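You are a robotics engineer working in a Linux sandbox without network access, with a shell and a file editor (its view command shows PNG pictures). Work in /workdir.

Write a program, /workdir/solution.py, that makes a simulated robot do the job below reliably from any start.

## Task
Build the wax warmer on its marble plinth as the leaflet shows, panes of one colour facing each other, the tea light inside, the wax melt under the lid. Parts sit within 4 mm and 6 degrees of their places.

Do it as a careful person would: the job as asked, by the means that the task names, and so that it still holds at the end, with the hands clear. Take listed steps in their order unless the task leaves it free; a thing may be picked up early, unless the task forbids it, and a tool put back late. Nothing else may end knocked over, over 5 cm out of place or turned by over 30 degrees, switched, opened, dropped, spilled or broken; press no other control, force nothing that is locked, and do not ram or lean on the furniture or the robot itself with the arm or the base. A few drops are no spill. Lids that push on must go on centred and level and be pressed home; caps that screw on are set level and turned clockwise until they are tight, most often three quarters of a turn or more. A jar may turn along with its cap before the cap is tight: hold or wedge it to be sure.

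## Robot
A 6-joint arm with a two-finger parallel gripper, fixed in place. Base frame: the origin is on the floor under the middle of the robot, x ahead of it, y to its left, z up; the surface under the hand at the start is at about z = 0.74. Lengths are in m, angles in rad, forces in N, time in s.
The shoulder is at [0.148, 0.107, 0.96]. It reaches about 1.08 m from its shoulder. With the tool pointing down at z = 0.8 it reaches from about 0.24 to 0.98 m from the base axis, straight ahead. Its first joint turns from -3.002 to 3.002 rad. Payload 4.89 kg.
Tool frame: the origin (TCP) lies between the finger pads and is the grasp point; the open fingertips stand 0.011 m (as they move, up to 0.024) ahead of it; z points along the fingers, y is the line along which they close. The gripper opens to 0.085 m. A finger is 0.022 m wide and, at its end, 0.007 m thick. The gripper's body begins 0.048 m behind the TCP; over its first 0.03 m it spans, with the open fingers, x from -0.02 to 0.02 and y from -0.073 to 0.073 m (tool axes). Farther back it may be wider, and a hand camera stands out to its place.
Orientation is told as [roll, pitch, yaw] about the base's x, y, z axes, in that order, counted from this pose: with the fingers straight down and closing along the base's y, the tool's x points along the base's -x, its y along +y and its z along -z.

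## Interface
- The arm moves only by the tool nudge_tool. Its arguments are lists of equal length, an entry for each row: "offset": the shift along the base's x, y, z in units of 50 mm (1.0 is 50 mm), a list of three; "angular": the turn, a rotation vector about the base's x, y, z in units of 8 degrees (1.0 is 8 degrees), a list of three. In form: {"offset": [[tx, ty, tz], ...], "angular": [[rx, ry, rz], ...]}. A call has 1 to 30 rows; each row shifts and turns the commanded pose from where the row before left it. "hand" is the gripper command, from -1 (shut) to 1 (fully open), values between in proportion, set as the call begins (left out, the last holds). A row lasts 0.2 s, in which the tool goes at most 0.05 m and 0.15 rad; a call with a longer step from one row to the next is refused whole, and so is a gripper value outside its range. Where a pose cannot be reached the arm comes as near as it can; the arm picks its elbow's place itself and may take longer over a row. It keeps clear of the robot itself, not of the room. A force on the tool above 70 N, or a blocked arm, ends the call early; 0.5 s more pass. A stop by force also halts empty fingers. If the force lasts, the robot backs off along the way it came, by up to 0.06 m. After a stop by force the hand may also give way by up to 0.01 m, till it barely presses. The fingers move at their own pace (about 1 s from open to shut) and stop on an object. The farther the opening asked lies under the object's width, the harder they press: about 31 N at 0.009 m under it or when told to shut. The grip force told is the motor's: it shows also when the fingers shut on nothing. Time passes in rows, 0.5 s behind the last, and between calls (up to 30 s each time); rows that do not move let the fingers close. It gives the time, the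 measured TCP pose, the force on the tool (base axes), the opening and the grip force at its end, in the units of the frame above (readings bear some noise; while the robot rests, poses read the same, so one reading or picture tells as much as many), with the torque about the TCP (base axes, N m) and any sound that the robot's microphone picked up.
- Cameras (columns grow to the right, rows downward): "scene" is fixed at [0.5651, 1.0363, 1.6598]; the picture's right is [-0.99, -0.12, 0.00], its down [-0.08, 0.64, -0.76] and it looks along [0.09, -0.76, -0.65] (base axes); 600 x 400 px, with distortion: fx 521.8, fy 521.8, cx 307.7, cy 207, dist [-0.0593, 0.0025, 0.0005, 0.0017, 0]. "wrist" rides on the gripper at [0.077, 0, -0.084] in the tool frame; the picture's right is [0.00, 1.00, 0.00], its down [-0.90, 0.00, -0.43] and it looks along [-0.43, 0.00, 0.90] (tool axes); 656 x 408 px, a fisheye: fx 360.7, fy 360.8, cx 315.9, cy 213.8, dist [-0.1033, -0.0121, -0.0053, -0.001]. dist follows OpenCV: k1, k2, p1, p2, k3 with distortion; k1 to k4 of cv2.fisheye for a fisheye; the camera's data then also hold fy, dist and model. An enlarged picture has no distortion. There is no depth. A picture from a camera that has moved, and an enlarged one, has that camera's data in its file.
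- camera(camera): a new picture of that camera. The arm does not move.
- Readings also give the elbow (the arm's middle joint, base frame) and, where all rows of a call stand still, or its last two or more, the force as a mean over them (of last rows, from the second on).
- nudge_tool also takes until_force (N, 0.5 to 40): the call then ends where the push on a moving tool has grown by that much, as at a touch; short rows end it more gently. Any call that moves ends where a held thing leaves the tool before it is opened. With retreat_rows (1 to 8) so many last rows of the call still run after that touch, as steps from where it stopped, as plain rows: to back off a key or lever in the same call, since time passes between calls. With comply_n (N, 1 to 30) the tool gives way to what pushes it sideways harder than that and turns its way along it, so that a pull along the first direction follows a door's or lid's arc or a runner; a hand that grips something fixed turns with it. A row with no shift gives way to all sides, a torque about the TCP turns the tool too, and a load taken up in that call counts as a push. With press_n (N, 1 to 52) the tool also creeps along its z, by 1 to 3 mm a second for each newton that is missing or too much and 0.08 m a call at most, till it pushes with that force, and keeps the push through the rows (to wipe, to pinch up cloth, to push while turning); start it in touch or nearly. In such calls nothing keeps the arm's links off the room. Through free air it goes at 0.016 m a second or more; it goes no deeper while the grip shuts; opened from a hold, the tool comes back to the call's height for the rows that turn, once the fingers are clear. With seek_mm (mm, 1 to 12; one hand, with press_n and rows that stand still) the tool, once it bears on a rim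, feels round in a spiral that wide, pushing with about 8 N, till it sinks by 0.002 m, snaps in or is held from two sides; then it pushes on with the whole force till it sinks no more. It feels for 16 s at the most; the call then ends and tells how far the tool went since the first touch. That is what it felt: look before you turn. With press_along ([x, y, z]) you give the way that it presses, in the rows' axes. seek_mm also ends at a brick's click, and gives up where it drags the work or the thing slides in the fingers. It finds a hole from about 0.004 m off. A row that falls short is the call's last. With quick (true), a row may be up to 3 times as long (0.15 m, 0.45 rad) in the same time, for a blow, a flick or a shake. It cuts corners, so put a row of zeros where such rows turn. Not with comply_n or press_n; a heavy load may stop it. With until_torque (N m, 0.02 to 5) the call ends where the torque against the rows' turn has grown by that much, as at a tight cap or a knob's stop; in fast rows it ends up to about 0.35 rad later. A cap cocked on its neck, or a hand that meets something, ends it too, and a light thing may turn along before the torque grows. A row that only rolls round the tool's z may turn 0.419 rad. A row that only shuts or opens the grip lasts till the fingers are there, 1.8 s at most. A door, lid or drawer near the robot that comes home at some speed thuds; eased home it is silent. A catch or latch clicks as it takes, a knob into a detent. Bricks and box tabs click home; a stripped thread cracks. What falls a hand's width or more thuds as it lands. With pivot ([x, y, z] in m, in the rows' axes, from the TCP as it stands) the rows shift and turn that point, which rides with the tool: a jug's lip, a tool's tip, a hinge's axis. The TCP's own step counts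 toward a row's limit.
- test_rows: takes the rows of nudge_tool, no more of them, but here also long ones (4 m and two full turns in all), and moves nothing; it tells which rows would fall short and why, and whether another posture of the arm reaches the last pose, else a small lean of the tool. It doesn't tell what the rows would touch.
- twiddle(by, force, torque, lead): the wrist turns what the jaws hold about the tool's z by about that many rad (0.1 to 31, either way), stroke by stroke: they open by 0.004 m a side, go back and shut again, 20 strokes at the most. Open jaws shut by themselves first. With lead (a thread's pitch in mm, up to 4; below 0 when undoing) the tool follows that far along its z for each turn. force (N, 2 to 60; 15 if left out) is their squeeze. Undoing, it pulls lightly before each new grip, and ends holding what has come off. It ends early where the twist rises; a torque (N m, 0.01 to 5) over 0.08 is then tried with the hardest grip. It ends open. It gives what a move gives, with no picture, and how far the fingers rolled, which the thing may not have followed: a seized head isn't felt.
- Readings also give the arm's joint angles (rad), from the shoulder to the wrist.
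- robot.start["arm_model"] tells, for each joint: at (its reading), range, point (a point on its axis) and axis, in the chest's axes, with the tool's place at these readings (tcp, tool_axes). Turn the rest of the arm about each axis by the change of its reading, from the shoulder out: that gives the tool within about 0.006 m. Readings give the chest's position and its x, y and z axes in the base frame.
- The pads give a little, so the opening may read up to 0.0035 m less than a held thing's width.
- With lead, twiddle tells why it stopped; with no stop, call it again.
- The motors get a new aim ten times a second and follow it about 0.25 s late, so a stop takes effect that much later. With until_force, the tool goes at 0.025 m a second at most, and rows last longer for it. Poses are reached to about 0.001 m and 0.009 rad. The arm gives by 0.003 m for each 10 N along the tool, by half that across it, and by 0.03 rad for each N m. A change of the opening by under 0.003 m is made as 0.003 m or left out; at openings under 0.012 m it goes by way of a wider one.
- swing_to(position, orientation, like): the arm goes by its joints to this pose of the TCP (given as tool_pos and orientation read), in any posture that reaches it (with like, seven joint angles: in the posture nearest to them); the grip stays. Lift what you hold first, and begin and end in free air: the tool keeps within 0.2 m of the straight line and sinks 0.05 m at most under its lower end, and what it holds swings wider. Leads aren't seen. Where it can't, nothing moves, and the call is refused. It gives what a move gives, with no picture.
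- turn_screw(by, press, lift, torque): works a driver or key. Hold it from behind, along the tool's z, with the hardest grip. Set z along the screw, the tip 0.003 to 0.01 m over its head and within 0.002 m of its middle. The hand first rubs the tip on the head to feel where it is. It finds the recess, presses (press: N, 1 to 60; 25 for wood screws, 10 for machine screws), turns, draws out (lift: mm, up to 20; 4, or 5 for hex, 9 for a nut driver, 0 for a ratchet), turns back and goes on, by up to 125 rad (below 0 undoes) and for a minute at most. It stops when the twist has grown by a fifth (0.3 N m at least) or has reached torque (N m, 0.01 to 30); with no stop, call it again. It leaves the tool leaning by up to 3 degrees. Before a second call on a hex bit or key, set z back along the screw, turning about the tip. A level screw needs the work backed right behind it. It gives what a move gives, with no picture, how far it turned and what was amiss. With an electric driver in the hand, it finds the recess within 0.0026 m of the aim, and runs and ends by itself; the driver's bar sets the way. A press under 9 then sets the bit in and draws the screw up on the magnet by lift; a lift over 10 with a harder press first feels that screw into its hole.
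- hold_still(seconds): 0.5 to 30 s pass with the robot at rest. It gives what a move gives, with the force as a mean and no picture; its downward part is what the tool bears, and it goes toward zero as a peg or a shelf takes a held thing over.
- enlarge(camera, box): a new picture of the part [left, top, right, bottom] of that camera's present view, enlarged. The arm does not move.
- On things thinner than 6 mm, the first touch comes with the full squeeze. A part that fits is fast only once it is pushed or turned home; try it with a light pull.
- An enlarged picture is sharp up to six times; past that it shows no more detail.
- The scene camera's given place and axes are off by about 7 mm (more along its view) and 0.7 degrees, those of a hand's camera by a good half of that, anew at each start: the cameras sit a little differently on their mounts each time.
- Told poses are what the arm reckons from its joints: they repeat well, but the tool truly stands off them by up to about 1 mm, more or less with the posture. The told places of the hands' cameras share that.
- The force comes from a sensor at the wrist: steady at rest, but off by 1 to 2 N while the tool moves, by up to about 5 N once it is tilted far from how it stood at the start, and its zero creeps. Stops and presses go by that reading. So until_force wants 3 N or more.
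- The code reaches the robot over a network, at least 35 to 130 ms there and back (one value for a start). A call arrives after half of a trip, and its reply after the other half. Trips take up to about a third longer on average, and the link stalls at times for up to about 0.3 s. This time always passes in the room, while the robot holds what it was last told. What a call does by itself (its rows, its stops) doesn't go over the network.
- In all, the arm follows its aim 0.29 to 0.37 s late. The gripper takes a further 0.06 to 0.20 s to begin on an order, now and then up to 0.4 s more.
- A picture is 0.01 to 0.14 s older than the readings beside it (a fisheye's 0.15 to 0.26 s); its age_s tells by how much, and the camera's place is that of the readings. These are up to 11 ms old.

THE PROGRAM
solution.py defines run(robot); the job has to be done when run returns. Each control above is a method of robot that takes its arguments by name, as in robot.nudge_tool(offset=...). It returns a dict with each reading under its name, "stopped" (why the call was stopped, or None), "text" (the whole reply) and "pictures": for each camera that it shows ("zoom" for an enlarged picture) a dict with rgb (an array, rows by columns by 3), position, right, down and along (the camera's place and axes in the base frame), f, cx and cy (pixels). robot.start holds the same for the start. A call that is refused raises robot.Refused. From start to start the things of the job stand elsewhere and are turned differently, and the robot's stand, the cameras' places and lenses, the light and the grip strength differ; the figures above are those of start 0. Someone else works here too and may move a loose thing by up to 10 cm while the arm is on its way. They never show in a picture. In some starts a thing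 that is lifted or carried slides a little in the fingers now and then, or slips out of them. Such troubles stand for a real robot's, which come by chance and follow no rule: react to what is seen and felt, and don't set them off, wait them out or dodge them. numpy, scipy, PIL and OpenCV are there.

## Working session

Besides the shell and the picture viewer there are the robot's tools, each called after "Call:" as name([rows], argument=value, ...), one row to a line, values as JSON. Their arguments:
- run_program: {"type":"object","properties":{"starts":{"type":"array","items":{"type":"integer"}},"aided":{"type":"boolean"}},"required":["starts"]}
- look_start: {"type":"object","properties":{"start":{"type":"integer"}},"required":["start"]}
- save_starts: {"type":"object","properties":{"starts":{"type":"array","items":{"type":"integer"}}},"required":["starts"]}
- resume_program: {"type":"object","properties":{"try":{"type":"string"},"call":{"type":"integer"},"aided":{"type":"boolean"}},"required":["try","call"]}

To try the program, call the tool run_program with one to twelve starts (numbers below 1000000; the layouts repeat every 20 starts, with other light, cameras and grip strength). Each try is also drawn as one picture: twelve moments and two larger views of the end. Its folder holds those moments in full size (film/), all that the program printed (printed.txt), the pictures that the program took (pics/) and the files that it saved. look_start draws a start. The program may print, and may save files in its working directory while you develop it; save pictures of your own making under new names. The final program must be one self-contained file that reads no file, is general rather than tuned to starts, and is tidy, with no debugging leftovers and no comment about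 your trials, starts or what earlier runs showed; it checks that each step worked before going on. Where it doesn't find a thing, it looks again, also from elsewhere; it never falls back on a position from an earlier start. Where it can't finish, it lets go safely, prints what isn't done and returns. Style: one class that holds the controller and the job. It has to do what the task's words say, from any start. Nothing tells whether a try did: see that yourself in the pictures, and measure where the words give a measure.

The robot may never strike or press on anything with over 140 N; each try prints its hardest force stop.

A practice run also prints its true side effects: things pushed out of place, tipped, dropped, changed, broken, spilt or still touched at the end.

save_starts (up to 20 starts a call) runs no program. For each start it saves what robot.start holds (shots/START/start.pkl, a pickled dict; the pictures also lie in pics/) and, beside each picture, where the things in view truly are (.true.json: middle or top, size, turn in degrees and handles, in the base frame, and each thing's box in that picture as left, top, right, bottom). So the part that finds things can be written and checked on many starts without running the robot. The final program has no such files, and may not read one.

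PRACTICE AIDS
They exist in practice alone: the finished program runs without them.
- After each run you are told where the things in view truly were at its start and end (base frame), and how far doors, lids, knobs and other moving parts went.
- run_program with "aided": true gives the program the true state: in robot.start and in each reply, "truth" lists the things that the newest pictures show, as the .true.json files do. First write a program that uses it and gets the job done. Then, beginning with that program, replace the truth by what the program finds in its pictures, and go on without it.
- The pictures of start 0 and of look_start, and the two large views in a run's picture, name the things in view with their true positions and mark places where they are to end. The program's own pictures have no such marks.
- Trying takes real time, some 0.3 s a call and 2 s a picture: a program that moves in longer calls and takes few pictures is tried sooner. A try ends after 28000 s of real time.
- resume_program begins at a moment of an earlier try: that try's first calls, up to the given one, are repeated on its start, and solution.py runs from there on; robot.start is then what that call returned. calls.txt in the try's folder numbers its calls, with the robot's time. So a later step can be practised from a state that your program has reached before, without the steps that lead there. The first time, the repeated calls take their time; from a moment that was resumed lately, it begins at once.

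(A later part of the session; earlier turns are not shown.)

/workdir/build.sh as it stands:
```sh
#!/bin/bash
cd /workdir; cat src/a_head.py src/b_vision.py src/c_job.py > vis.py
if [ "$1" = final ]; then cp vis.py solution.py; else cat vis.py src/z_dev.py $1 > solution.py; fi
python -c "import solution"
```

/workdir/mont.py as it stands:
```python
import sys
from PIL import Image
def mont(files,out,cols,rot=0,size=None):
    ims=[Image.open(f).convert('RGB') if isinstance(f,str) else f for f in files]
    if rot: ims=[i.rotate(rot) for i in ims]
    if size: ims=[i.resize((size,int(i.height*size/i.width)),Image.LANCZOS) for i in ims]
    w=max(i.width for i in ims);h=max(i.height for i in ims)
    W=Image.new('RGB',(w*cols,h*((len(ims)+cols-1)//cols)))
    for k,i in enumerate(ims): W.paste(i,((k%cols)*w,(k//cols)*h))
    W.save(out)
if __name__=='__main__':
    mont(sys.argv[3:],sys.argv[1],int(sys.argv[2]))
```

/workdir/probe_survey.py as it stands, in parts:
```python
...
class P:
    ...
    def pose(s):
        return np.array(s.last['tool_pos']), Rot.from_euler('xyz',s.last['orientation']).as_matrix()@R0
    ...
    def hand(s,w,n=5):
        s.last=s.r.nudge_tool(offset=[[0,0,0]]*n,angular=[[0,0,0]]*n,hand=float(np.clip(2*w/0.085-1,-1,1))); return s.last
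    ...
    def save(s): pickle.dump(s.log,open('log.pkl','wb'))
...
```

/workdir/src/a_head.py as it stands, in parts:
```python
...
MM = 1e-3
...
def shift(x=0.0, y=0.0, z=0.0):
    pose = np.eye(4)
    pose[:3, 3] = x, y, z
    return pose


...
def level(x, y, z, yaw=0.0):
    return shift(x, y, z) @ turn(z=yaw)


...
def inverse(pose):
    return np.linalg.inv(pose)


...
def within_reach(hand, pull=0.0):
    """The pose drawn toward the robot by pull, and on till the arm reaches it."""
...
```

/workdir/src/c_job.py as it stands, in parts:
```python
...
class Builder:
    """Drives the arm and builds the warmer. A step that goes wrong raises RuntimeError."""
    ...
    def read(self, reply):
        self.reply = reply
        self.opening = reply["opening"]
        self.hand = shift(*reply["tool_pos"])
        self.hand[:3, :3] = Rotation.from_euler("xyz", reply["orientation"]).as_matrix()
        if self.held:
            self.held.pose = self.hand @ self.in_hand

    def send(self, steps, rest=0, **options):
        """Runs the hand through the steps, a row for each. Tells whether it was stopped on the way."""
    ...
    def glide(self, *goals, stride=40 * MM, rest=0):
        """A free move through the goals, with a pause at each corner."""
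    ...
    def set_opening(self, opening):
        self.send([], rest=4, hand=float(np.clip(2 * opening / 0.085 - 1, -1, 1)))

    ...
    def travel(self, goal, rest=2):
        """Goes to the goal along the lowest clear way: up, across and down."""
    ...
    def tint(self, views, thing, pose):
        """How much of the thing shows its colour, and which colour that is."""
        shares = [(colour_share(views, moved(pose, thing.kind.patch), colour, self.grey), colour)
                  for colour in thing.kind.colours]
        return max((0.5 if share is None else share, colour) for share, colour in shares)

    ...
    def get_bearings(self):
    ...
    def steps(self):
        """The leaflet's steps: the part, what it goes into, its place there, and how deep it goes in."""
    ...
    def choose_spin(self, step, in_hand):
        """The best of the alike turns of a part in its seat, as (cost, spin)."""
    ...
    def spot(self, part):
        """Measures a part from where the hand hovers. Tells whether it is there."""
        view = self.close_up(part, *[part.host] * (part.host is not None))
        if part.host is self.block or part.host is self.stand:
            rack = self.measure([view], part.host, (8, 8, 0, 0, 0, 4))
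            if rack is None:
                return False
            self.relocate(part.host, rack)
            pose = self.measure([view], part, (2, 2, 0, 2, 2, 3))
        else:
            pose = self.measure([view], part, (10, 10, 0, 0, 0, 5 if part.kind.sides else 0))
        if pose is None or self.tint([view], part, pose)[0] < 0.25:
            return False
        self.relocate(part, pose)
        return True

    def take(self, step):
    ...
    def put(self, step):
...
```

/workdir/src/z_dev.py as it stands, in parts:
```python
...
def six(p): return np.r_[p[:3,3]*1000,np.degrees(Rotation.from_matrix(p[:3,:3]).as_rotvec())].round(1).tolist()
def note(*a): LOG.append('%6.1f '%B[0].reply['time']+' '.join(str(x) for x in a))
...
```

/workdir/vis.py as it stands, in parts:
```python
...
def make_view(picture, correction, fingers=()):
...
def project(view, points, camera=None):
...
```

View /workdir/m.png

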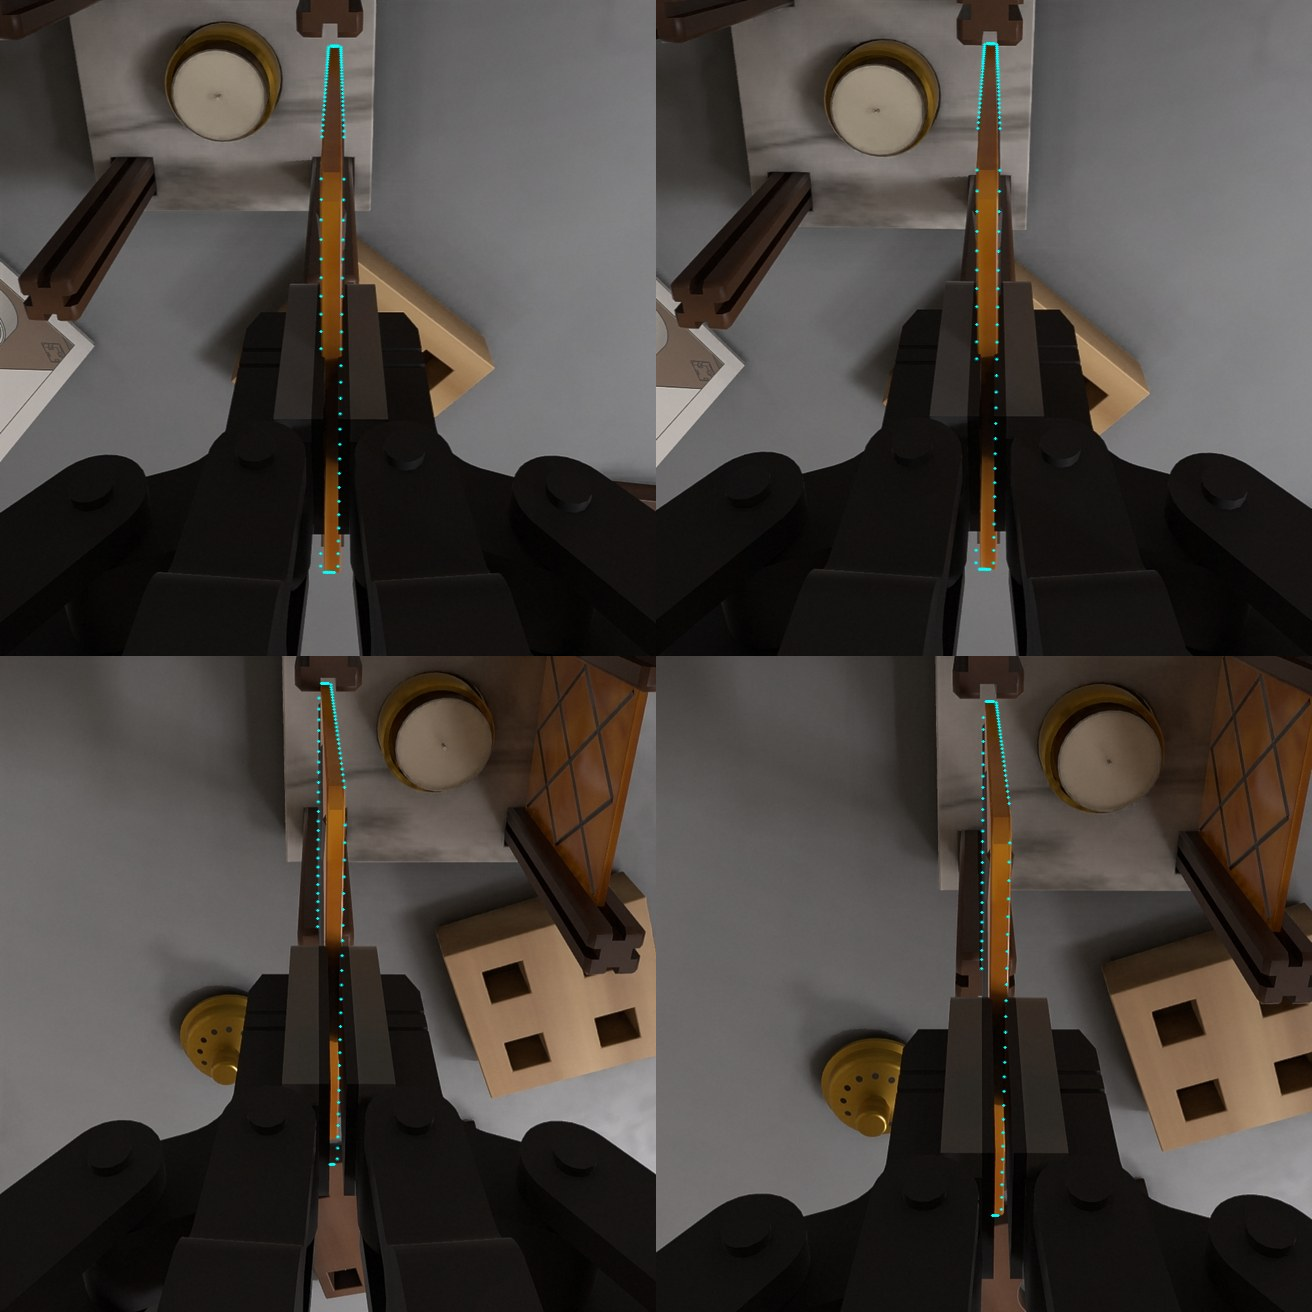

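```bash
cd /workdir && sed -n '/ 328.6 /,/ 37[0-9]\.[0-9] install/p' runs/013_start48/log.txt | cut -c1-170 | head -30; echo; grep -n -B5 -A3 "survey" runs/013_start51/log.txt | cut -c1-150 | tail -42; echo;  grep -n -B5 -A3 "survey" runs/013_start44/log.txt | cut -c1-150 | tail -10; for s in 1 6; do grep -n -B5 -A3 "survey" runs/012_start$s/log.txt | cut -c1-150 | tail -10; done
```

```text
 328.6   travel [755.1, -154.5, 974.0, -0.2, 0.2, 84.4] cpu 0.1
 328.6   fit#64 288 [4, 1, 4, 1, 4, 1] d [-3.3, -1.0, -3.3, -0.4, -1.8, 0.8] q 0.67 n 95
 328.6   fit#65 288 [12, 1, 12, 1, 15, 1] d [-1.6, -1.6, -13.0, -0.7, -0.4, -0.0] q 0.89 n 92
 328.6   measure_hold (True, [-1.1, -1.5, -100.8, -0.6, -0.5, 0.1]) cpu 0.4
 328.6   fit#66 1554 [4, 4, 0, 0, 0, 1.5] d [-0.3, -0.1, 0.0, 0.0, -0.0, 0.1] q 0.66 n 434
 334.2   settle [-0.1, 0.7, 0.2, -0.0, 0.1, 0.0] cpu 0.0
 336.4   feel (False, 'left', [-0.1, -0.1, -0.5], 'F', [-0.5, -0.5, -0.3], [0.02, -0.09, 0.04]) cpu 0.0
 343.7   feel (False, 'left', [0.2, 0.0, 0.3], 'F', [-0.5, -0.4, -0.5], [0.03, -0.08, 0.02]) cpu 0.0
 345.1   feel (True, 'left', [-0.0, 0.0, 10.8], 'F', [0.2, -0.2, 0.4], [0.02, -0.06, 0.01]) cpu 0.0
 350.9   travel [754.9, -153.5, 986.9, -0.0, 0.9, 84.8] cpu 0.0
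 350.9   fit#67 288 [4, 1, 4, 1, 4, 1] d [1.4, 1.8, -3.6, 0.5, -1.6, 1.3] q 0.93 n 85
 350.9   fit#68 288 [12, 1, 12, 1, 15, 1] d [1.9, 0.8, -6.8, 0.3, -0.8, -0.1] q 0.94 n 93
 350.9   measure_hold (True, [0.9, -0.8, -107.6, -0.3, -1.3, 0.0]) cpu 0.4
 350.9   fit#69 1554 [4, 4, 0, 0, 0, 1.5] d [0.4, 0.4, 0.0, -0.0, -0.0, -0.1] q 0.75 n 442
 353.3   settle [-0.2, 0.1, -0.3, -0.1, -0.1, 0.0] cpu 0.0
 355.5   feel (False, 'left', [-0.4, 0.5, 0.1], 'F', [-0.6, -0.5, -0.4], [0.05, -0.1, 0.04]) cpu 0.0
 362.7   feel (False, 'left', [-0.1, 0.1, 0.4], 'F', [0.0, -0.7, -0.1], [0.08, -0.01, 0.0]) cpu 0.0
 365.1   feel (True, 'left', [-0.4, 0.1, 4.6], 'F', [0.0, -0.2, 0.3], [0.01, -0.07, 0.04]) cpu 0.0
 366.9   set_opening (np.float64(0.012), 0.0121, 0.0) cpu 0.0
 370.9   fit#70 288 [3, 3, 4, 4, 4, 4] d [-0.0, -2.1, 0.2, -1.2, 0.4, -0.1] q 0.98 n 41
 370.9   is_seated orange pane True cpu 0.2
 370.9 install green pane

1-   1.6   set_opening (0.085, 0.0851, 0.2) cpu 0.0
2-   1.6 find
3:   1.6 survey
4-  18.3   seek plinth (True, [832.0, -246.0, 740.0, 0.0, 0.0, 66.0]) cpu 1.4
5-  18.3   fit#0 178 [10, 50, 0, 0, 0, 2] d [-2.5, -4.6, 0.0, 0.0, -0.0, 0.3] q 0.47 n 196
6-  18.3   fit#1 178 [10, 50, 0, 0, 0, 2] d [-3.4, 44.8, 0.0, -0.0, -0.0, -0.2] q 0.27 n 90
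--
212- 362.0   set_opening (np.float64(0.017), 0.0167, 0.1) cpu 0.0
213- 362.0   fit#68 336 [8, 8, 0, 0, 0, 4] d [0.0, 0.1, -0.0, -0.0, -0.0, 0.0] q 0.86 n 177
214- 362.0   fit#69 288 [2, 2, 0, 2, 2, 3] d [-1.1, -0.8, -0.0, -0.3, 0.5, -0.1] q 0.96 n 80
215- 362.0   spot green pane (False, [560.7, -245.7, 748.0, 0.0, -0.0, -31.9]) cpu 0.5
216- 362.0 find
217: 362.0 survey
218- 381.3   seek pane stand (True, [548.0, -262.0, 740.0, 0.0, -0.0, 147.0]) cpu 4.4
219- 390.7   travel [556.7, -244.0, 885.2, -0.1, 0.1, -33.1] cpu 0.1
220- 392.4   set_opening (np.float64(0.017), 0.0167, 0.1) cpu 0.0
--
243- 434.2   set_opening (np.float64(0.017), 0.0167, 0.0) cpu 0.0
244- 434.2   fit#76 336 [8, 8, 0, 0, 0, 4] d [0.0, 0.4, 0.0, -0.0, -0.0, 0.0] q 0.85 n 213
245- 434.2   fit#77 288 [2, 2, 0, 2, 2, 3] d [-1.1, -0.6, -0.0, -0.3, 0.7, -0.1] q 0.99 n 80
246- 434.2   spot green pane (False, [518.2, -313.9, 748.0, 0.0, 0.0, -31.8]) cpu 0.5
247- 434.2 find
248: 434.2 survey
249- 454.1   seek pane stand (True, [548.0, -262.0, 740.0, 0.0, 0.0, 147.0]) cpu 4.4
250- 462.7   travel [513.7, -312.9, 885.2, 0.1, -0.0, -32.8] cpu 0.1
251- 464.3   set_opening (np.float64(0.017), 0.0167, 0.2) cpu 0.0
252- 464.3   fit#78 336 [8, 8, 0, 0, 0, 4] d [-2.2, -0.6, 0.0, -0.0, -0.0, 1.1] q 0.97 n 214
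253- 464.3   fit#79 288 [2, 2, 0, 2, 2, 3] d [-1.3, -0.7, -0.0, -0.2, 0.7, 0.0] q 0.96 n 80
254- 464.3   spot green pane (False, [518.4, -313.7, 748.0, 0.0, 0.0, -31.9]) cpu 0.5
255- 464.3 find
256: 464.3 survey
257- 483.8   seek pane stand (True, [548.0, -262.0, 740.0, 0.0, 0.0, 147.0]) cpu 4.4
258- 492.9   travel [515.8, -312.3, 886.8, -0.2, -0.2, -32.6] cpu 0.1
259- 494.6   set_opening (np.float64(0.017), 0.0167, 0.1) cpu 0.0

--
235- 380.1   set_opening (np.float64(0.017), 0.0168, 0.1) cpu 0.0
236- 380.1   fit#74 336 [8, 8, 0, 0, 0, 4] d [-0.5, 0.0, 0.0, -0.0, 0.0, -0.1] q 0.84 n 219
237- 380.1   fit#75 288 [2, 2, 0, 2, 2, 3] d [-0.2, 0.8, 0.0, 0.9, -0.2, 0.2] q 0.83 n 106
238- 380.1   spot green pane (False, [478.3, -228.5, 748.0, 0.0, -0.0, -18.6]) cpu 0.5
239- 380.1 find
240: 380.1 survey
241- 398.0   seek pane stand (True, [496.0, -170.0, 740.0, 0.0, -0.0, 162.0]) cpu 4.3
242- 407.0   travel [476.5, -227.1, 885.8, -0.1, -0.1, -18.0] cpu 0.1
243- 408.5   set_opening (np.float64(0.017), 0.0168, 0.0) cpu 0.0
--
41-  62.5   travel [577.0, -63.1, 809.9, 0.2, -0.2, 0.0] cpu 0.0
42-  64.5   set_opening (np.float64(0.0636), 0.0643, 0.0) cpu 0.0
43-  64.5   fit#22 204 [10, 10, 0, 0, 0, 0] d [-8.7, -4.2, -0.0, -0.0, -0.0, -0.0] q 0.02 n 149
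44-  64.5   spot candle cup (False, [578.0, -62.0, 740.0, 0.0, 0.0, 0.0]) cpu 0.3
45-  64.5 find
46:  64.5 survey
47-  84.9   seek candle cup (True, [514.0, -134.0, 740.0, 0.0, 0.0, 0.0]) cpu 0.4
48-  88.6   travel [512.5, -134.3, 810.4, 0.2, -0.1, 0.0] cpu 0.0
49-  90.2   set_opening (np.float64(0.0636), 0.0643, 0.1) cpu 0.0
--
41-  62.0   travel [886.6, -326.2, 809.7, -0.2, 0.3, -30.1] cpu 0.1
42-  64.2   set_opening (np.float64(0.0636), 0.0644, 0.0) cpu 0.0
43-  64.2   fit#22 204 [10, 10, 0, 0, 0, 0] d [3.6, 5.9, 0.0, -0.0, -0.0, 0.0] q 0.03 n 159
44-  64.2   spot candle cup (False, [888.0, -326.0, 740.0, 0.0, 0.0, -30.0]) cpu 0.4
45-  64.2 find
46:  64.2 survey
47-  83.1   seek candle cup (True, [956.0, -300.0, 740.0, 0.0, 0.0, 0.0]) cpu 0.4
48-  90.3   travel [942.4, -305.2, 809.5, 4.2, -15.4, 29.7] cpu 0.2
49-  91.9   set_opening (np.float64(0.0636), 0.0644, 0.1) cpu 0.0
```

```bash
cd /workdir && grep -n "frame" runs/009_start3/printed.txt runs/009_start3/log.txt 2>/dev/null | head; python - <<'EOF'
import json
print(json.dumps(json.load(open('/workdir/shots/3/pics/000_scene.true.json')))[:900])
EOF
cat > src/p2.py <<'EOF'

# ---- probe: let go of parts in mid-carry and record how they land
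def _work(self):
    import pickle
    rng=np.random.default_rng(int(abs(self.robot.start['pictures']['wrist']['rgb'].astype(int).sum()))%100000)
    self.get_bearings()
    data=[]
    for k,step in enumerate(self.steps()):
        part=step.part
        keep = k in (2,4) or (k==0 and rng.random()<0.5)
        try:
            self.take(step)
            if keep:
                self.put(step); part.fitted=True; continue
        except RuntimeError as e:
            note('SKIP',part.name,e); 
            if self.held: self.held=None; self.set_opening(0.085)
            continue
        if not step.host.fitted and step.host is not self.plinth:
            step.host=self.plinth; step.place=shift(z={1:36.5,11:122,12:133,13:141}[k]*MM)
        spin=self.choose_spin(step,self.in_hand)[1]
        goal=within_reach(shift(z=step.depth+14*MM)@step.host.pose@step.place@spin@inverse(self.in_hand))
        got=[]; send=self.send
        self.send=lambda steps,rest=0,**o: got.extend(steps)
        try: self.travel(goal)
        except RuntimeError: pass
        del self.send
        n=int(rng.integers(0,max(1,len(got)-1)))
        self.held=None; part.found=False
        if n: self.send(got[:n])
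        self.send(got[n:n+5],hand=float(2*(part.kind.width+8*MM)/0.085-1),rest=3)
        at=self.hand.copy()
        txt=self.reply['text']
        self.glide(within_reach(shift(z=max(0,1.03-self.aim[2,3]))@self.aim))
        self.set_opening(0.085)
        views=[];truth=[]
        for dx,dy in ((0.0,-0.12),(0.1,0),(0,0.12),(-0.1,0)):
            self.glide(within_reach(level(at[0,3]+dx+0.05,at[1,3]+dy,1.03)),rest=2)
            r=self.robot.camera(camera='wrist'); truth+=r.get('truth',[])
            views.append((r['pictures']['wrist'],self.hand.copy(),self.opening))
        note('DROP',part.name,n,len(got),six(at),[l for l in txt.split('\n') if 'hud' in l or 'ound' in l])
        data.append(dict(k=k,name=part.name,at=at,views=views,truth=truth,correction=self.correction,grey=self.grey,
                         things=[(t.name,t.pose.copy(),t.found) for t in self.things]))
    pickle.dump(data,open('drops.pkl','wb'))
    self.glide(within_reach(level(0.35,-0.1,1.1)))
Builder.work=_work
EOF
python - <<'EOF'
p='/workdir/src/c_job.py'; s=open(p).read()
s=s.replace("if pose is None or self.tint([view], part, pose)[0] < 0.25:","if pose is None or (part.sort != \"pane\" and self.tint([view], part, pose)[0] < 0.25):")
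open(p,'w').write(s)
EOF
./build.sh src/p2.py
```

```text
runs/009_start3/printed.txt:107:down frame 359.2 [0.4076, -0.0635, 0.7736] [0.0, 0.002, 0.033] [-0.3, 0.1, 1.5] [0.0, 0.01, 0.0] 0.0559 0.0 stopped in row 5: the force on the tool changed by as much as was asked; the commanded pose now lies on the row's line, as far along as the tool got
runs/009_start3/printed.txt:108:grip frame 362.0 [0.4076, -0.0634, 0.7773] [0.0, -0.004, 0.033] [-1.1, 0.8, 12.2] [0.08, 0.16, 0.05] 0.0313 1.1 None
runs/009_start3/printed.txt:110:above frame 370.6 [0.582, -0.1388, 0.9048] [-0.003, -0.003, -0.023] [0.1, -0.4, 0.7] [0.05, 0.03, 0.04] 0.0313 0.0 None
runs/009_start3/printed.txt:111:touch frame 375.2 [0.5816, -0.1387, 0.8709] [-0.003, -0.003, -0.023] [0.2, -0.2, 0.5] [0.04, 0.03, 0.03] 0.0308 0.1 None
{"time_s": 0.0, "things": [{"name": "marble plinth", "centre": [0.583, -0.098, 0.754], "size": [0.128, 0.128, 0.028], "yaw": 179.0, "tilt": 0, "foot_top_z": [0.74, 0.768], "box": [290, 208, 374, 264]}, {"name": "grooved post", "centre": [0.612, 0.111, 0.81], "size": [0.018, 0.018, 0.124], "yaw": -89.0, "tilt": 0, "foot_top_z": [0.748, 0.872], "box": [275, 148, 286, 191]}, {"name": "grooved post", "centre": [0.613, 0.063, 0.81], "size": [0.018, 0.018, 0.124], "yaw": -89.0, "tilt": 0, "foot_top_z": [0.748, 0.872], "box": [288, 155, 299, 199]}, {"name": "grooved post", "centre": [0.66, 0.112, 0.81], "size": [0.018, 0.018, 0.124], "yaw": -89.0, "tilt": 0, "foot_top_z": [0.748, 0.872], "box": [290, 143, 301, 184]}, {"name": "grooved post", "centre": [0.661, 0.064, 0.81], "size": [0.018, 0.018, 0.124], "yaw": -89.0, "tilt": 0, "foot_top_z": [0.748, 0.872], "box": [303, 149, 314, 192]}, {"name"
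```

Call:
run_program(starts=[20,21,23,24,25,29], aided=true)

```text
start 20: the program ran to its end; ended at 524 s after 309 calls; force stops 0; side effects: none; picture: runs/014_start20/film.png
truly, at the start (base frame, m): marble plinth middle [0.599, -0.003, 0.754], turned -107.0 degrees; grooved post middle [0.799, 0.057, 0.81], turned -96.0 degrees; grooved post middle [0.794, 0.009, 0.81], turned -96.0 degrees; grooved post middle [0.847, 0.052, 0.81], turned -96.0 degrees; grooved post middle [0.842, 0.004, 0.81], turned -96.0 degrees; orange pane middle [0.727, -0.133, 0.792], turned -6.0 degrees; green pane middle [0.723, -0.173, 0.792], turned -6.0 degrees; orange pane middle [0.718, -0.213, 0.792], turned -6.0 degrees; green pane middle [0.714, -0.253, 0.792], turned -6.0 degrees; top frame middle [0.796, 0.243, 0.747], turned 0.0 degrees; candle cup middle [0.841, -0.182, 0.751], turned -55.0 degrees; cream tea light middle [0.608, -0.326, 0.747], turned -103.0 degrees; melting dish middle [0.772, -0.363, 0.753], turned 82.0 degrees; wax melt middle [0.845, -0.475, 0.749], turned -151.0 degrees; pierced lid middle [0.772, 0.398, 0.759], turned 169.0 degrees; pane stand middle [0.72, -0.193, 0.753], turned -6.0 degrees
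truly, at the end (base frame, m): marble plinth middle [0.599, -0.003, 0.754], turned -107.0 degrees; grooved post middle [0.566, 0.055, 0.81], turned -107.0 degrees; grooved post middle [0.539, -0.033, 0.81], turned -107.0 degrees; grooved post middle [0.847, 0.051, 0.81], turned -96.0 degrees; grooved post middle [0.842, 0.004, 0.81], turned -91.0 degrees; orange pane middle [0.753, 0.059, 0.784], turned -122.0 degrees; green pane middle [0.686, -0.086, 0.769], turned -7.0 degrees; orange pane middle [0.64, -0.19, 0.757], turned 3.0 degrees; green pane middle [0.718, -0.208, 0.771], turned -4.0 degrees; top frame middle [0.602, -0.003, 0.823], turned -17.0 degrees; candle cup middle [0.599, -0.003, 0.773], turned -73.0 degrees; cream tea light middle [0.585, -0.236, 0.747], turned -87.0 degrees; melting dish middle [0.78, -0.341, 0.753], turned 78.0 degrees; wax melt middle [0.612, -0.14, 0.756], turned 177.0 degrees; pierced lid middle [0.779, 0.404, 0.759], turned 169.0 degrees

start 21: the program ran to its end; ended at 492 s after 298 calls; force stops 0; side effects: ww dish was dropped, not set down; ww pane2 was dropped, not set down; ww pane1 was dropped, not set down; picture: runs/014_start21/film.png
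truly, at the start (base frame, m): marble plinth middle [0.811, -0.029, 0.754], turned 96.0 degrees; grooved post middle [0.548, 0.081, 0.81], turned -73.0 degrees; grooved post middle [0.562, 0.035, 0.81], turned -73.0 degrees; grooved post middle [0.594, 0.095, 0.81], turned -73.0 degrees; grooved post middle [0.608, 0.049, 0.81], turned -73.0 degrees; orange pane middle [0.73, -0.19, 0.792], turned -12.0 degrees; green pane middle [0.722, -0.229, 0.792], turned -12.0 degrees; orange pane middle [0.714, -0.268, 0.792], turned -12.0 degrees; green pane middle [0.706, -0.308, 0.792], turned -12.0 degrees; top frame middle [0.639, 0.272, 0.747], turned 36.0 degrees; candle cup middle [0.579, -0.062, 0.751], turned -78.0 degrees; cream tea light middle [0.547, -0.301, 0.747], turned -10.0 degrees; melting dish middle [0.443, -0.107, 0.753], turned -3.0 degrees; wax melt middle [0.714, -0.456, 0.749], turned -170.0 degrees; pierced lid middle [0.61, 0.458, 0.759], turned -76.0 degrees; post block middle [0.578, 0.065, 0.755], turned -73.0 degrees
truly, at the end (base frame, m): marble plinth middle [0.81, -0.01, 0.754], turned 85.0 degrees; grooved post middle [0.768, 0.039, 0.81], turned -5.0 degrees; grooved post middle [0.499, 0.035, 0.749], turned -157.0 degrees; grooved post middle [0.86, 0.031, 0.81], turned -95.0 degrees; grooved post middle [0.607, 0.049, 0.81], turned -72.0 degrees; orange pane middle [0.757, -0.066, 0.781], turned -5.0 degrees; green pane middle [0.811, -0.136, 0.792], turned 94.0 degrees; orange pane middle [0.792, -0.015, 0.769], turned 13.0 degrees; green pane middle [0.89, -0.132, 0.792], turned 94.0 degrees; top frame middle [0.712, 0.092, 0.762], turned 42.0 degrees; candle cup middle [0.582, -0.063, 0.751], turned -82.0 degrees; cream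 tea light middle [0.628, -0.145, 0.747], turned -4.0 degrees; melting dish middle [0.817, -0.027, 0.784], turned -17.0 degrees; wax melt middle [0.825, -0.009, 0.806], turned 92.0 degrees; pierced lid middle [0.564, 0.347, 0.759], turned -82.0 degrees; post block middle [0.578, 0.065, 0.755], turned -73.0 degrees

start 23: the program ran to its end; ended at 456 s after 255 calls; force stops 0; side effects: ww pane2 was dropped, not set down; ww pane3 was dropped, not set down; ww pane1 was dropped, not set down; ww pane0 was dropped, not set down; picture: runs/014_start23/film.png
truly, at the start (base frame, m): marble plinth middle [0.583, -0.098, 0.754], turned 179.0 degrees; grooved post middle [0.612, 0.111, 0.81], turned -89.0 degrees; grooved post middle [0.613, 0.063, 0.81], turned -89.0 degrees; grooved post middle [0.66, 0.112, 0.81], turned -89.0 degrees; grooved post middle [0.661, 0.064, 0.81], turned -89.0 degrees; orange pane middle [0.511, -0.258, 0.792], turned 30.0 degrees; green pane middle [0.531, -0.293, 0.792], turned 30.0 degrees; orange pane middle [0.551, -0.327, 0.792], turned 30.0 degrees; green pane middle [0.571, -0.362, 0.792], turned 30.0 degrees; top frame middle [0.406, -0.022, 0.747], turned 2.0 degrees; candle cup middle [0.676, -0.235, 0.751], turned 150.0 degrees; cream tea light middle [0.719, -0.351, 0.747], turned -77.0 degrees; melting dish middle [0.646, -0.501, 0.753], turned -68.0 degrees; wax melt middle [0.537, -0.464, 0.749], turned 133.0 degrees; pierced lid middle [0.557, 0.308, 0.759], turned -30.0 degrees; post block middle [0.637, 0.088, 0.755], turned -89.0 degrees
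truly, at the end (base frame, m): marble plinth middle [0.583, -0.098, 0.754], turned 179.0 degrees; grooved post middle [0.538, -0.051, 0.81], turned -1.0 degrees; grooved post middle [0.374, -0.109, 0.749], turned -94.0 degrees; grooved post middle [0.63, -0.052, 0.81], turned -91.0 degrees; grooved post middle [0.661, 0.064, 0.81], turned -94.0 degrees; orange pane middle [0.685, -0.645, 0.792], turned 69.0 degrees; green pane middle [0.659, -0.298, 0.752], turned -2.0 degrees; orange pane middle [0.759, -0.675, 0.792], turned 69.0 degrees; green pane middle [0.782, -0.682, 0.803], turned 69.0 degrees; top frame middle [0.406, -0.022, 0.747], turned 2.0 degrees; candle cup middle [0.655, -0.193, 0.751], turned 154.0 degrees; melting dish middle [0.836, -0.716, 0.753], turned -34.0 degrees; wax melt middle [0.537, -0.464, 0.749], turned 133.0 degrees; pierced lid middle [0.557, 0.308, 0.759], turned -30.0 degrees

start 24: the program ran to its end; ended at 492 s after 293 calls; force stops 0; side effects: ww pane1 was dropped, not set down; ww pane3 was dropped, not set down; ww pane2 was dropped, not set down; picture: runs/014_start24/film.png
truly, at the start (base frame, m): marble plinth middle [0.81, 0.02, 0.754], turned 5.0 degrees; grooved post middle [0.576, 0.042, 0.81], turned -66.0 degrees; grooved post middle [0.596, -0.002, 0.81], turned -66.0 degrees; grooved post middle [0.62, 0.061, 0.81], turned -66.0 degrees; grooved post middle [0.639, 0.018, 0.81], turned -66.0 degrees; orange pane middle [0.516, -0.115, 0.792], turned -18.0 degrees; green pane middle [0.503, -0.153, 0.792], turned -18.0 degrees; orange pane middle [0.49, -0.191, 0.792], turned -18.0 degrees; green pane middle [0.478, -0.229, 0.792], turned -18.0 degrees; top frame middle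 [0.433, 0.326, 0.747], turned 59.0 degrees; candle cup middle [0.669, -0.515, 0.751], turned -96.0 degrees; cream tea light middle [0.782, -0.204, 0.747], turned -7.0 degrees; melting dish middle [0.73, -0.348, 0.753], turned -149.0 degrees; wax melt middle [0.584, -0.366, 0.749], turned -1.0 degrees; pierced lid middle [0.644, 0.238, 0.759], turned 113.0 degrees; pane stand middle [0.497, -0.172, 0.753], turned -18.0 degrees
truly, at the end (base frame, m): marble plinth middle [0.81, 0.02, 0.754], turned 5.0 degrees; grooved post middle [0.761, 0.064, 0.81], turned 5.0 degrees; grooved post middle [0.595, -0.002, 0.81], turned -70.0 degrees; grooved post middle [0.852, 0.07, 0.81], turned -86.0 degrees; grooved post middle [0.639, 0.018, 0.81], turned -64.0 degrees; orange pane middle [0.725, -0.038, 0.76], turned -26.0 degrees; green pane middle [0.504, -0.153, 0.792], turned -19.0 degrees; orange pane middle [0.757, 0.04, 0.81], turned 1.0 degrees; green pane middle [0.668, -0.075, 0.752], turned 67.0 degrees; top frame middle [0.43, 0.318, 0.747], turned 64.0 degrees; candle cup middle [0.675, -0.495, 0.751], turned -101.0 degrees; cream tea light middle [0.789, -0.186, 0.747], turned 45.0 degrees; melting dish middle [0.751, -0.186, 0.761], turned -112.0 degrees; wax melt middle [0.701, -0.166, 0.749], turned 0.0 degrees; pierced lid middle [0.71, 0.136, 0.759], turned 115.0 degrees; pane stand middle [0.497, -0.172, 0.753], turned -18.0 degrees

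start 25: the program ran to its end; ended at 496 s after 297 calls; force stops 0; side effects: ww pane3 was dropped, not set down; ww dish was dropped, not set down; ww pane2 was dropped, not set down; ww pane0 was dropped, not set down; ww pane1 was dropped, not set down; picture: runs/014_start25/film.png
truly, at the start (base frame, m): marble plinth middle [0.828, -0.136, 0.754], turned -87.0 degrees; grooved post middle [0.577, -0.009, 0.81], turned -77.0 degrees; grooved post middle [0.588, -0.056, 0.81], turned -77.0 degrees; grooved post middle [0.624, 0.001, 0.81], turned -77.0 degrees; grooved post middle [0.635, -0.046, 0.81], turned -77.0 degrees; orange pane middle [0.737, -0.28, 0.792], turned 29.0 degrees; green pane middle [0.756, -0.315, 0.792], turned 29.0 degrees; orange pane middle [0.776, -0.35, 0.792], turned 29.0 degrees; green pane middle [0.795, -0.385, 0.792], turned 29.0 degrees; top frame middle [0.636, 0.145, 0.747], turned -118.0 degrees; candle cup middle [0.632, -0.22, 0.751], turned -56.0 degrees; cream tea light middle [0.6, -0.377, 0.747], turned 58.0 degrees; melting dish middle [0.793, -0.491, 0.753], turned -64.0 degrees; wax melt middle [0.504, -0.586, 0.749], turned 39.0 degrees; pierced lid middle [0.564, 0.321, 0.759], turned -22.0 degrees; post block middle [0.606, -0.027, 0.755], turned -77.0 degrees
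truly, at the end (base frame, m): marble plinth middle [0.828, -0.136, 0.754], turned -87.0 degrees; grooved post middle [0.779, -0.093, 0.81], turned 3.0 degrees; grooved post middle [0.722, -0.084, 0.749], turned 33.0 degrees; grooved post middle [0.871, -0.088, 0.81], turned -87.0 degrees; grooved post middle [0.704, -0.14, 0.757], turned -157.0 degrees; orange pane middle [0.836, -0.273, 0.762], turned 43.0 degrees; green pane middle [0.793, -0.256, 0.768], turned -31.0 degrees; orange pane middle [0.776, -0.353, 0.792], turned 29.0 degrees; green pane middle [0.778, -0.314, 0.807], turned -12.0 degrees; top frame middle [0.802, 0.02, 0.747], turned 82.0 degrees; candle cup middle [0.677, -0.198, 0.751], turned -59.0 degrees; cream tea light middle [0.746, -0.2, 0.747], turned 101.0 degrees; melting dish middle [0.792, -0.49, 0.753], turned -64.0 degrees; wax melt middle [0.711, -0.299, 0.775], turned 45.0 degrees; pierced lid middle [0.449, 0.316, 0.759], turned -40.0 degrees; post block middle [0.606, -0.027, 0.755], turned -77.0 degrees

start 29: the program ran to its end; ended at 504 s after 280 calls; force stops 0; side effects: ww frame was dropped, not set down; ww pane0 was dropped, not set down; ww pane2 was dropped, not set down; ww dish was dropped, not set down; picture: runs/014_start29/film.png
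truly, at the start (base frame, m): marble plinth middle [0.641, -0.099, 0.754], turned 173.0 degrees; grooved post middle [0.596, 0.079, 0.81], turned -90.0 degrees; grooved post middle [0.596, 0.031, 0.81], turned -90.0 degrees; grooved post middle [0.644, 0.079, 0.81], turned -90.0 degrees; grooved post middle [0.644, 0.031, 0.81], turned -90.0 degrees; orange pane middle [0.677, -0.239, 0.792], turned 17.0 degrees; green pane middle [0.689, -0.277, 0.792], turned 17.0 degrees; orange pane middle [0.701, -0.315, 0.792], turned 17.0 degrees; green pane middle [0.713, -0.353, 0.792], turned 17.0 degrees; top frame middle [0.777, 0.138, 0.747], turned -11.0 degrees; candle cup middle [0.513, -0.342, 0.751], turned -135.0 degrees; cream tea light middle [0.619, -0.607, 0.747], turned -105.0 degrees; melting dish middle [0.703, -0.492, 0.753], turned 21.0 degrees; wax melt middle [0.562, -0.442, 0.749], turned -131.0 degrees; pierced lid middle [0.542, 0.158, 0.759], turned -176.0 degrees; post block middle [0.62, 0.055, 0.755], turned -90.0 degrees
truly, at the end (base frame, m): marble plinth middle [0.641, -0.099, 0.754], turned 173.0 degrees; grooved post middle [0.59, -0.139, 0.81], turned 173.0 degrees; grooved post middle [0.681, -0.15, 0.81], turned -97.0 degrees; grooved post middle [0.6, -0.048, 0.81], turned -97.0 degrees; grooved post middle [0.691, -0.059, 0.81], turned -98.0 degrees; orange pane middle [0.595, -0.093, 0.812], turned 83.0 degrees; green pane middle [0.69, -0.28, 0.792], turned 17.0 degrees; orange pane middle [0.698, -0.257, 0.803], turned 16.0 degrees; green pane middle [0.715, -0.354, 0.792], turned 17.0 degrees; top frame middle [0.747, 0.042, 0.747], turned -10.0 degrees; candle cup middle [0.542, -0.288, 0.751], turned -136.0 degrees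; cream tea light middle [0.6, -0.449, 0.759], turned -96.0 degrees; melting dish middle [0.619, -0.273, 0.766], turned 90.0 degrees; wax melt middle [0.561, -0.448, 0.749], turned -138.0 degrees; pierced lid middle [0.542, 0.159, 0.759], turned -173.0 degrees
```

```bash
cd /workdir && cat > t12.py <<'EOF'
import pickle,glob,numpy as np,cv2
from PIL import Image
ims=[]
for r in sorted(glob.glob('runs/014_*')):
    D=pickle.load(open(r+'/drops.pkl','rb'))
    print(r,[l.strip()[:80] for l in open(r+'/log.txt') if 'SKIP' in l])
    for d in D:
        key=d['name'].split()[-1]
        c=[t for t in d['truth'] if d['name'] in t['name'] or (key in('post','lid') and t['name'].endswith(key))]
        seen={}
        for t in c: seen[tuple(np.round(t['centre'],2))]=(t['centre'][2],t['tilt'],t['foot_top_z'])
        at=d['at'][:3,3]
        near=sorted(seen.items(),key=lambda kv:np.hypot(kv[0][0]-at[0],kv[0][1]-at[1]))[:2]
        print('  ',d['name'],at.round(2),[(np.round(np.array(k[:2])-at[:2],2).tolist(),v[0],v[1]) for k,v in near])
EOF
python t12.py; python -c "
from mont import mont
import glob
fs=[sorted(glob.glob(r+'/film/*'))[-1] for r in sorted(glob.glob('runs/014_*'))]
print(sorted(glob.glob('runs/014_start20/film/*')))"
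```

```text
runs/014_start20 []
   tea light [ 0.6  -0.07  0.85] [([-0.0, -0.16], 0.747, 0)]
   post [0.85 0.05 1.03] [([0.0, -0.0], 0.81, 0), ([-0.03, -0.02], 0.755, 0)]
   post [ 0.74 -0.03  0.93] [([0.08, 0.06], 0.755, 0), ([0.1, 0.03], 0.81, 0)]
   orange pane [ 0.62 -0.07  1.  ] [([0.02, -0.12], 0.757, 87), ([0.11, -0.06], 0.792, 0)]
   orange pane [ 0.65 -0.02  0.98] [([0.1, 0.08], 0.784, 180), ([-0.01, -0.17], 0.757, 87)]
   green pane [ 0.59 -0.05  0.98] [([0.1, -0.04], 0.769, 90), ([0.13, -0.2], 0.792, 0)]
   green pane [ 0.68 -0.14  1.  ] [([0.01, 0.05], 0.769, 90), ([0.04, -0.07], 0.771, 90)]
   top frame [ 0.59 -0.04  0.91] [([0.01, 0.04], 0.823, 52)]
   melting dish [ 0.76 -0.33  0.92] [([0.02, -0.01], 0.753, 0)]
   wax melt [ 0.6  -0.    0.93] [([0.01, -0.14], 0.756, 24)]
   lid [0.73 0.29 0.95] [([0.05, 0.11], 0.759, 0)]
runs/014_start21 []
   candle cup [ 0.58 -0.06  0.98] [([0.0, 0.0], 0.751, 0)]
   tea light [ 0.75 -0.03  0.85] [([-0.12, -0.11], 0.747, 0)]
   post [ 0.73 -0.01  0.93] [([0.12, 0.03], 0.81, 0), ([-0.12, 0.06], 0.81, 0)]
   post [ 0.74 -0.06  0.93] [([0.02, 0.07], 0.81, 0), ([0.11, 0.08], 0.81, 0)]
   orange pane [0.81 0.02 0.98] [([-0.02, -0.05], 0.769, 90), ([-0.08, -0.21], 0.792, 0)]
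   orange pane [ 0.82 -0.08  0.98] [([-0.03, 0.05], 0.769, 90), ([-0.05, -0.04], 0.759, 67)]
   green pane [ 0.74 -0.15  0.98] [([-0.02, -0.08], 0.792, 0), ([-0.03, -0.16], 0.792, 0)]
   green pane [ 0.74 -0.25  0.98] [([-0.02, 0.02], 0.792, 0), ([-0.04, -0.06], 0.792, 0)]
   top frame [ 0.81 -0.07  0.93] [([-0.1, 0.14], 0.762, 14)]
   melting dish [ 0.81 -0.03  0.92] [([0.01, -0.01], 0.784, 0)]
   wax melt [ 0.81 -0.03  0.92] [([0.01, 0.02], 0.806, 180)]
   lid [0.62 0.42 0.95] [([-0.06, -0.07], 0.759, 0)]
runs/014_start23 ['395.1 SKIP top frame the fingers met something on the way to the top frame', '452.1 SKIP melting dish the hand cannot get at the melting dish', '452.1 SKIP wax melt the hand cannot get at the wax melt', '452.1 SKIP lid the hand cannot get at the lid']
   candle cup [ 0.58 -0.1   0.84] [([0.08, -0.09], 0.751, 0)]
   tea light [ 0.62 -0.16  0.83] [([0.08, -0.15], 0.747, 0)]
   post [0.66 0.06 1.03] [([-0.0, -0.0], 0.81, 0), ([-0.02, 0.03], 0.755, 0)]
   post [ 0.53 -0.14  0.9 ] [([0.01, 0.09], 0.81, 0), ([-0.09, 0.03], 0.802, 0)]
   orange pane [ 0.56 -0.12  1.  ] [([-0.05, -0.14], 0.792, 4), ([-0.01, -0.21], 0.792, 0)]
   orange pane [ 0.57 -0.18  0.98] [([-0.06, -0.08], 0.792, 4), ([-0.02, -0.15], 0.792, 4)]
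   green pane [ 0.55 -0.2   0.98] [([-0.02, -0.09], 0.792, 0), ([0.01, -0.14], 0.806, 28)]
   green pane [ 0.63 -0.1   0.97] [([0.03, -0.2], 0.751, 90), ([-0.07, -0.24], 0.806, 28)]
runs/014_start24 []
   candle cup [ 0.72 -0.32  0.84] [([-0.04, -0.18], 0.751, 0)]
   tea light [ 0.81 -0.02  0.83] [([-0.03, -0.18], 0.747, 0)]
   post [ 0.79 -0.01  0.93] [([0.06, 0.08], 0.81, 0), ([-0.15, 0.03], 0.81, 0)]
   post [ 0.73 -0.02  0.93] [([0.03, 0.08], 0.81, 0), ([-0.09, 0.04], 0.81, 0)]
   orange pane [0.81 0.07 0.97] [([-0.05, -0.03], 0.81, 19), ([-0.29, -0.19], 0.792, 0)]
   orange pane [ 0.81 -0.03  0.97] [([-0.08, -0.01], 0.762, 79), ([-0.05, 0.07], 0.81, 19)]
   green pane [ 0.61 -0.09  0.97] [([-0.11, -0.06], 0.792, 0), ([-0.13, -0.14], 0.792, 0)]
   green pane [0.85 0.02 1.  ] [([-0.18, -0.1], 0.752, 100), ([-0.35, -0.17], 0.792, 0)]
   top frame [0.44 0.26 0.93] [([-0.01, 0.06], 0.747, 0)]
   melting dish [ 0.8  -0.02  0.9 ] [([-0.05, -0.17], 0.761, 24)]
   wax melt [ 0.79 -0.01  0.92] [([-0.09, -0.16], 0.749, 0)]
   lid [0.81 0.02 0.95] [([-0.1, 0.12], 0.759, 0)]
runs/014_start25 []
   candle cup [ 0.83 -0.14  0.84] [([-0.15, -0.06], 0.751, 0)]
   tea light [ 0.8  -0.13  0.83] [([-0.06, -0.07], 0.747, 180)]
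   post [ 0.84 -0.16  0.93] [([0.03, 0.07], 0.81, 0), ([-0.12, 0.02], 0.757, 82)]
   post [ 0.78 -0.18  0.9 ] [([-0.0, 0.09], 0.81, 0), ([-0.08, 0.04], 0.757, 83)]
   orange pane [ 0.83 -0.09  1.  ] [([-0.01, -0.08], 0.769, 90), ([-0.05, -0.26], 0.792, 0)]
   orange pane [ 0.82 -0.22  0.97] [([0.0, 0.05], 0.769, 90), ([-0.04, -0.13], 0.792, 0)]
   green pane [ 0.79 -0.22  0.98] [([0.0, -0.07], 0.81, 7), ([-0.03, -0.1], 0.792, 3)]
   green pane [ 0.84 -0.18  0.98] [([-0.05, -0.08], 0.768, 59), ([-0.06, -0.13], 0.807, 24)]
   top frame [ 0.83 -0.18  0.91] [([-0.03, 0.2], 0.747, 180)]
   melting dish [ 0.81 -0.3   0.91] [([-0.02, -0.2], 0.753, 0)]
   wax melt [ 0.81 -0.17  0.92] [([-0.1, -0.13], 0.775, 0)]
   lid [0.62 0.22 0.95] [([-0.17, 0.1], 0.759, 0)]
runs/014_start29 ['374.9 SKIP green pane the fingers met something on the way to the green pane']
   candle cup [ 0.62 -0.13  0.84] [([-0.08, -0.16], 0.751, 0)]
   tea light [ 0.58 -0.25  0.83] [([0.02, -0.2], 0.759, 90)]
   post [ 0.69 -0.06  0.91] [([-0.0, -0.0], 0.81, 0), ([-0.09, 0.01], 0.81, 0)]
   post [ 0.68 -0.15  0.91] [([-0.0, 0.0], 0.81, 0), ([-0.09, 0.01], 0.81, 0)]
   orange pane [ 0.59 -0.09  0.97] [([0.01, 0.0], 0.812, 0), ([0.11, -0.23], 0.792, 0)]
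   orange pane [ 0.69 -0.13  0.98] [([-0.09, 0.04], 0.812, 0), ([0.01, -0.13], 0.803, 31)]
   green pane [ 0.71 -0.35  1.  ] [([0.01, 0.0], 0.792, 0), ([-0.02, 0.07], 0.792, 5)]
   top frame [ 0.64 -0.14  0.94] [([0.11, 0.18], 0.747, 0)]
   melting dish [ 0.64 -0.1   0.92] [([-0.02, -0.17], 0.766, 54)]
   wax melt [ 0.58 -0.37  0.93] [([-0.02, -0.08], 0.749, 0)]
   lid [0.54 0.16 0.95] [([-0.0, 0.0], 0.759, 0)]
['runs/014_start20/film/00_0s.png', 'runs/014_start20/film/01_29s.png', 'runs/014_start20/film/02_74s.png', 'runs/014_start20/film/03_94s.png', 'runs/014_start20/film/04_122s.png', 'runs/014_start20/film/05_154s.png', 'runs/014_start20/film/06_191s.png', 'runs/014_start20/film/07_238s.png', 'runs/014_start20/film/08_297s.png', 'runs/014_start20/film/09_351s.png', 'runs/014_start20/film/10_437s.png', 'runs/014_start20/film/11_524s.png']
```

```bash
cd /workdir && grep -c survey runs/010_start3/log.txt runs/011_start3/log.txt; grep -B3 -A2 " survey" runs/010_start3/log.txt | tail -7 | cut -c1-140; cat > t13.py <<'EOF'
import pickle,glob,numpy as np,cv2
from PIL import Image
import vis
from vis import *
sel=[(25,1),(21,12),(25,10),(29,1),(29,11),(24,11),(20,12),(25,3),(24,6),(25,9),(20,7),(21,10)]
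ims=[]
for s,k in sel:
    d=[d for d in pickle.load(open('runs/014_start%d/drops.pkl'%s,'rb')) if d['k']==k][0]
    key=d['name'].split()[-1]
    c=[t for t in d['truth'] if (d['name'] in t['name'] or (key in('post','lid') and t['name'].endswith(key))) and t['tilt']>5]
    c=min(c,key=lambda t:np.hypot(*(np.array(t['centre'][:2])-d['at'][:2,3])))
    best=None
    for pic,hand,op in d['views']:
        v=make_view(pic,d['correction']); p=project(v,np.array([c['centre']]))[0]
        dd=np.linalg.norm(p-[328,170])
        if best is None or dd<best[0]: best=(dd,v,p)
    _,v,p=best
    im=Image.fromarray(v.rgb).crop((p[0]-80,p[1]-80,p[0]+80,p[1]+80)).resize((320,320),Image.LANCZOS)
    ims.append(np.array(im))
Image.fromarray(np.vstack([np.hstack(ims[i:i+4]) for i in (0,4,8)])).save('m.png')
EOF
python t13.py
```

```text
runs/010_start3/log.txt:1
   1.5   set_opening (0.085, 0.0852, 0.1) cpu 0.0
   1.5 find
   1.5 survey
  18.1   seek plinth (True, [578.0, -100.0, 740.0, 0.0, 0.0, 0.0]) cpu 1.1
  18.1   fit#0 178 [10, 50, 0, 0, 0, 2] d [0.5, 1.6, 0.0, -0.0, 0.0, -0.4] q 0.50 n 397grep: runs/011_start3/log.txt: No such file or directory
```

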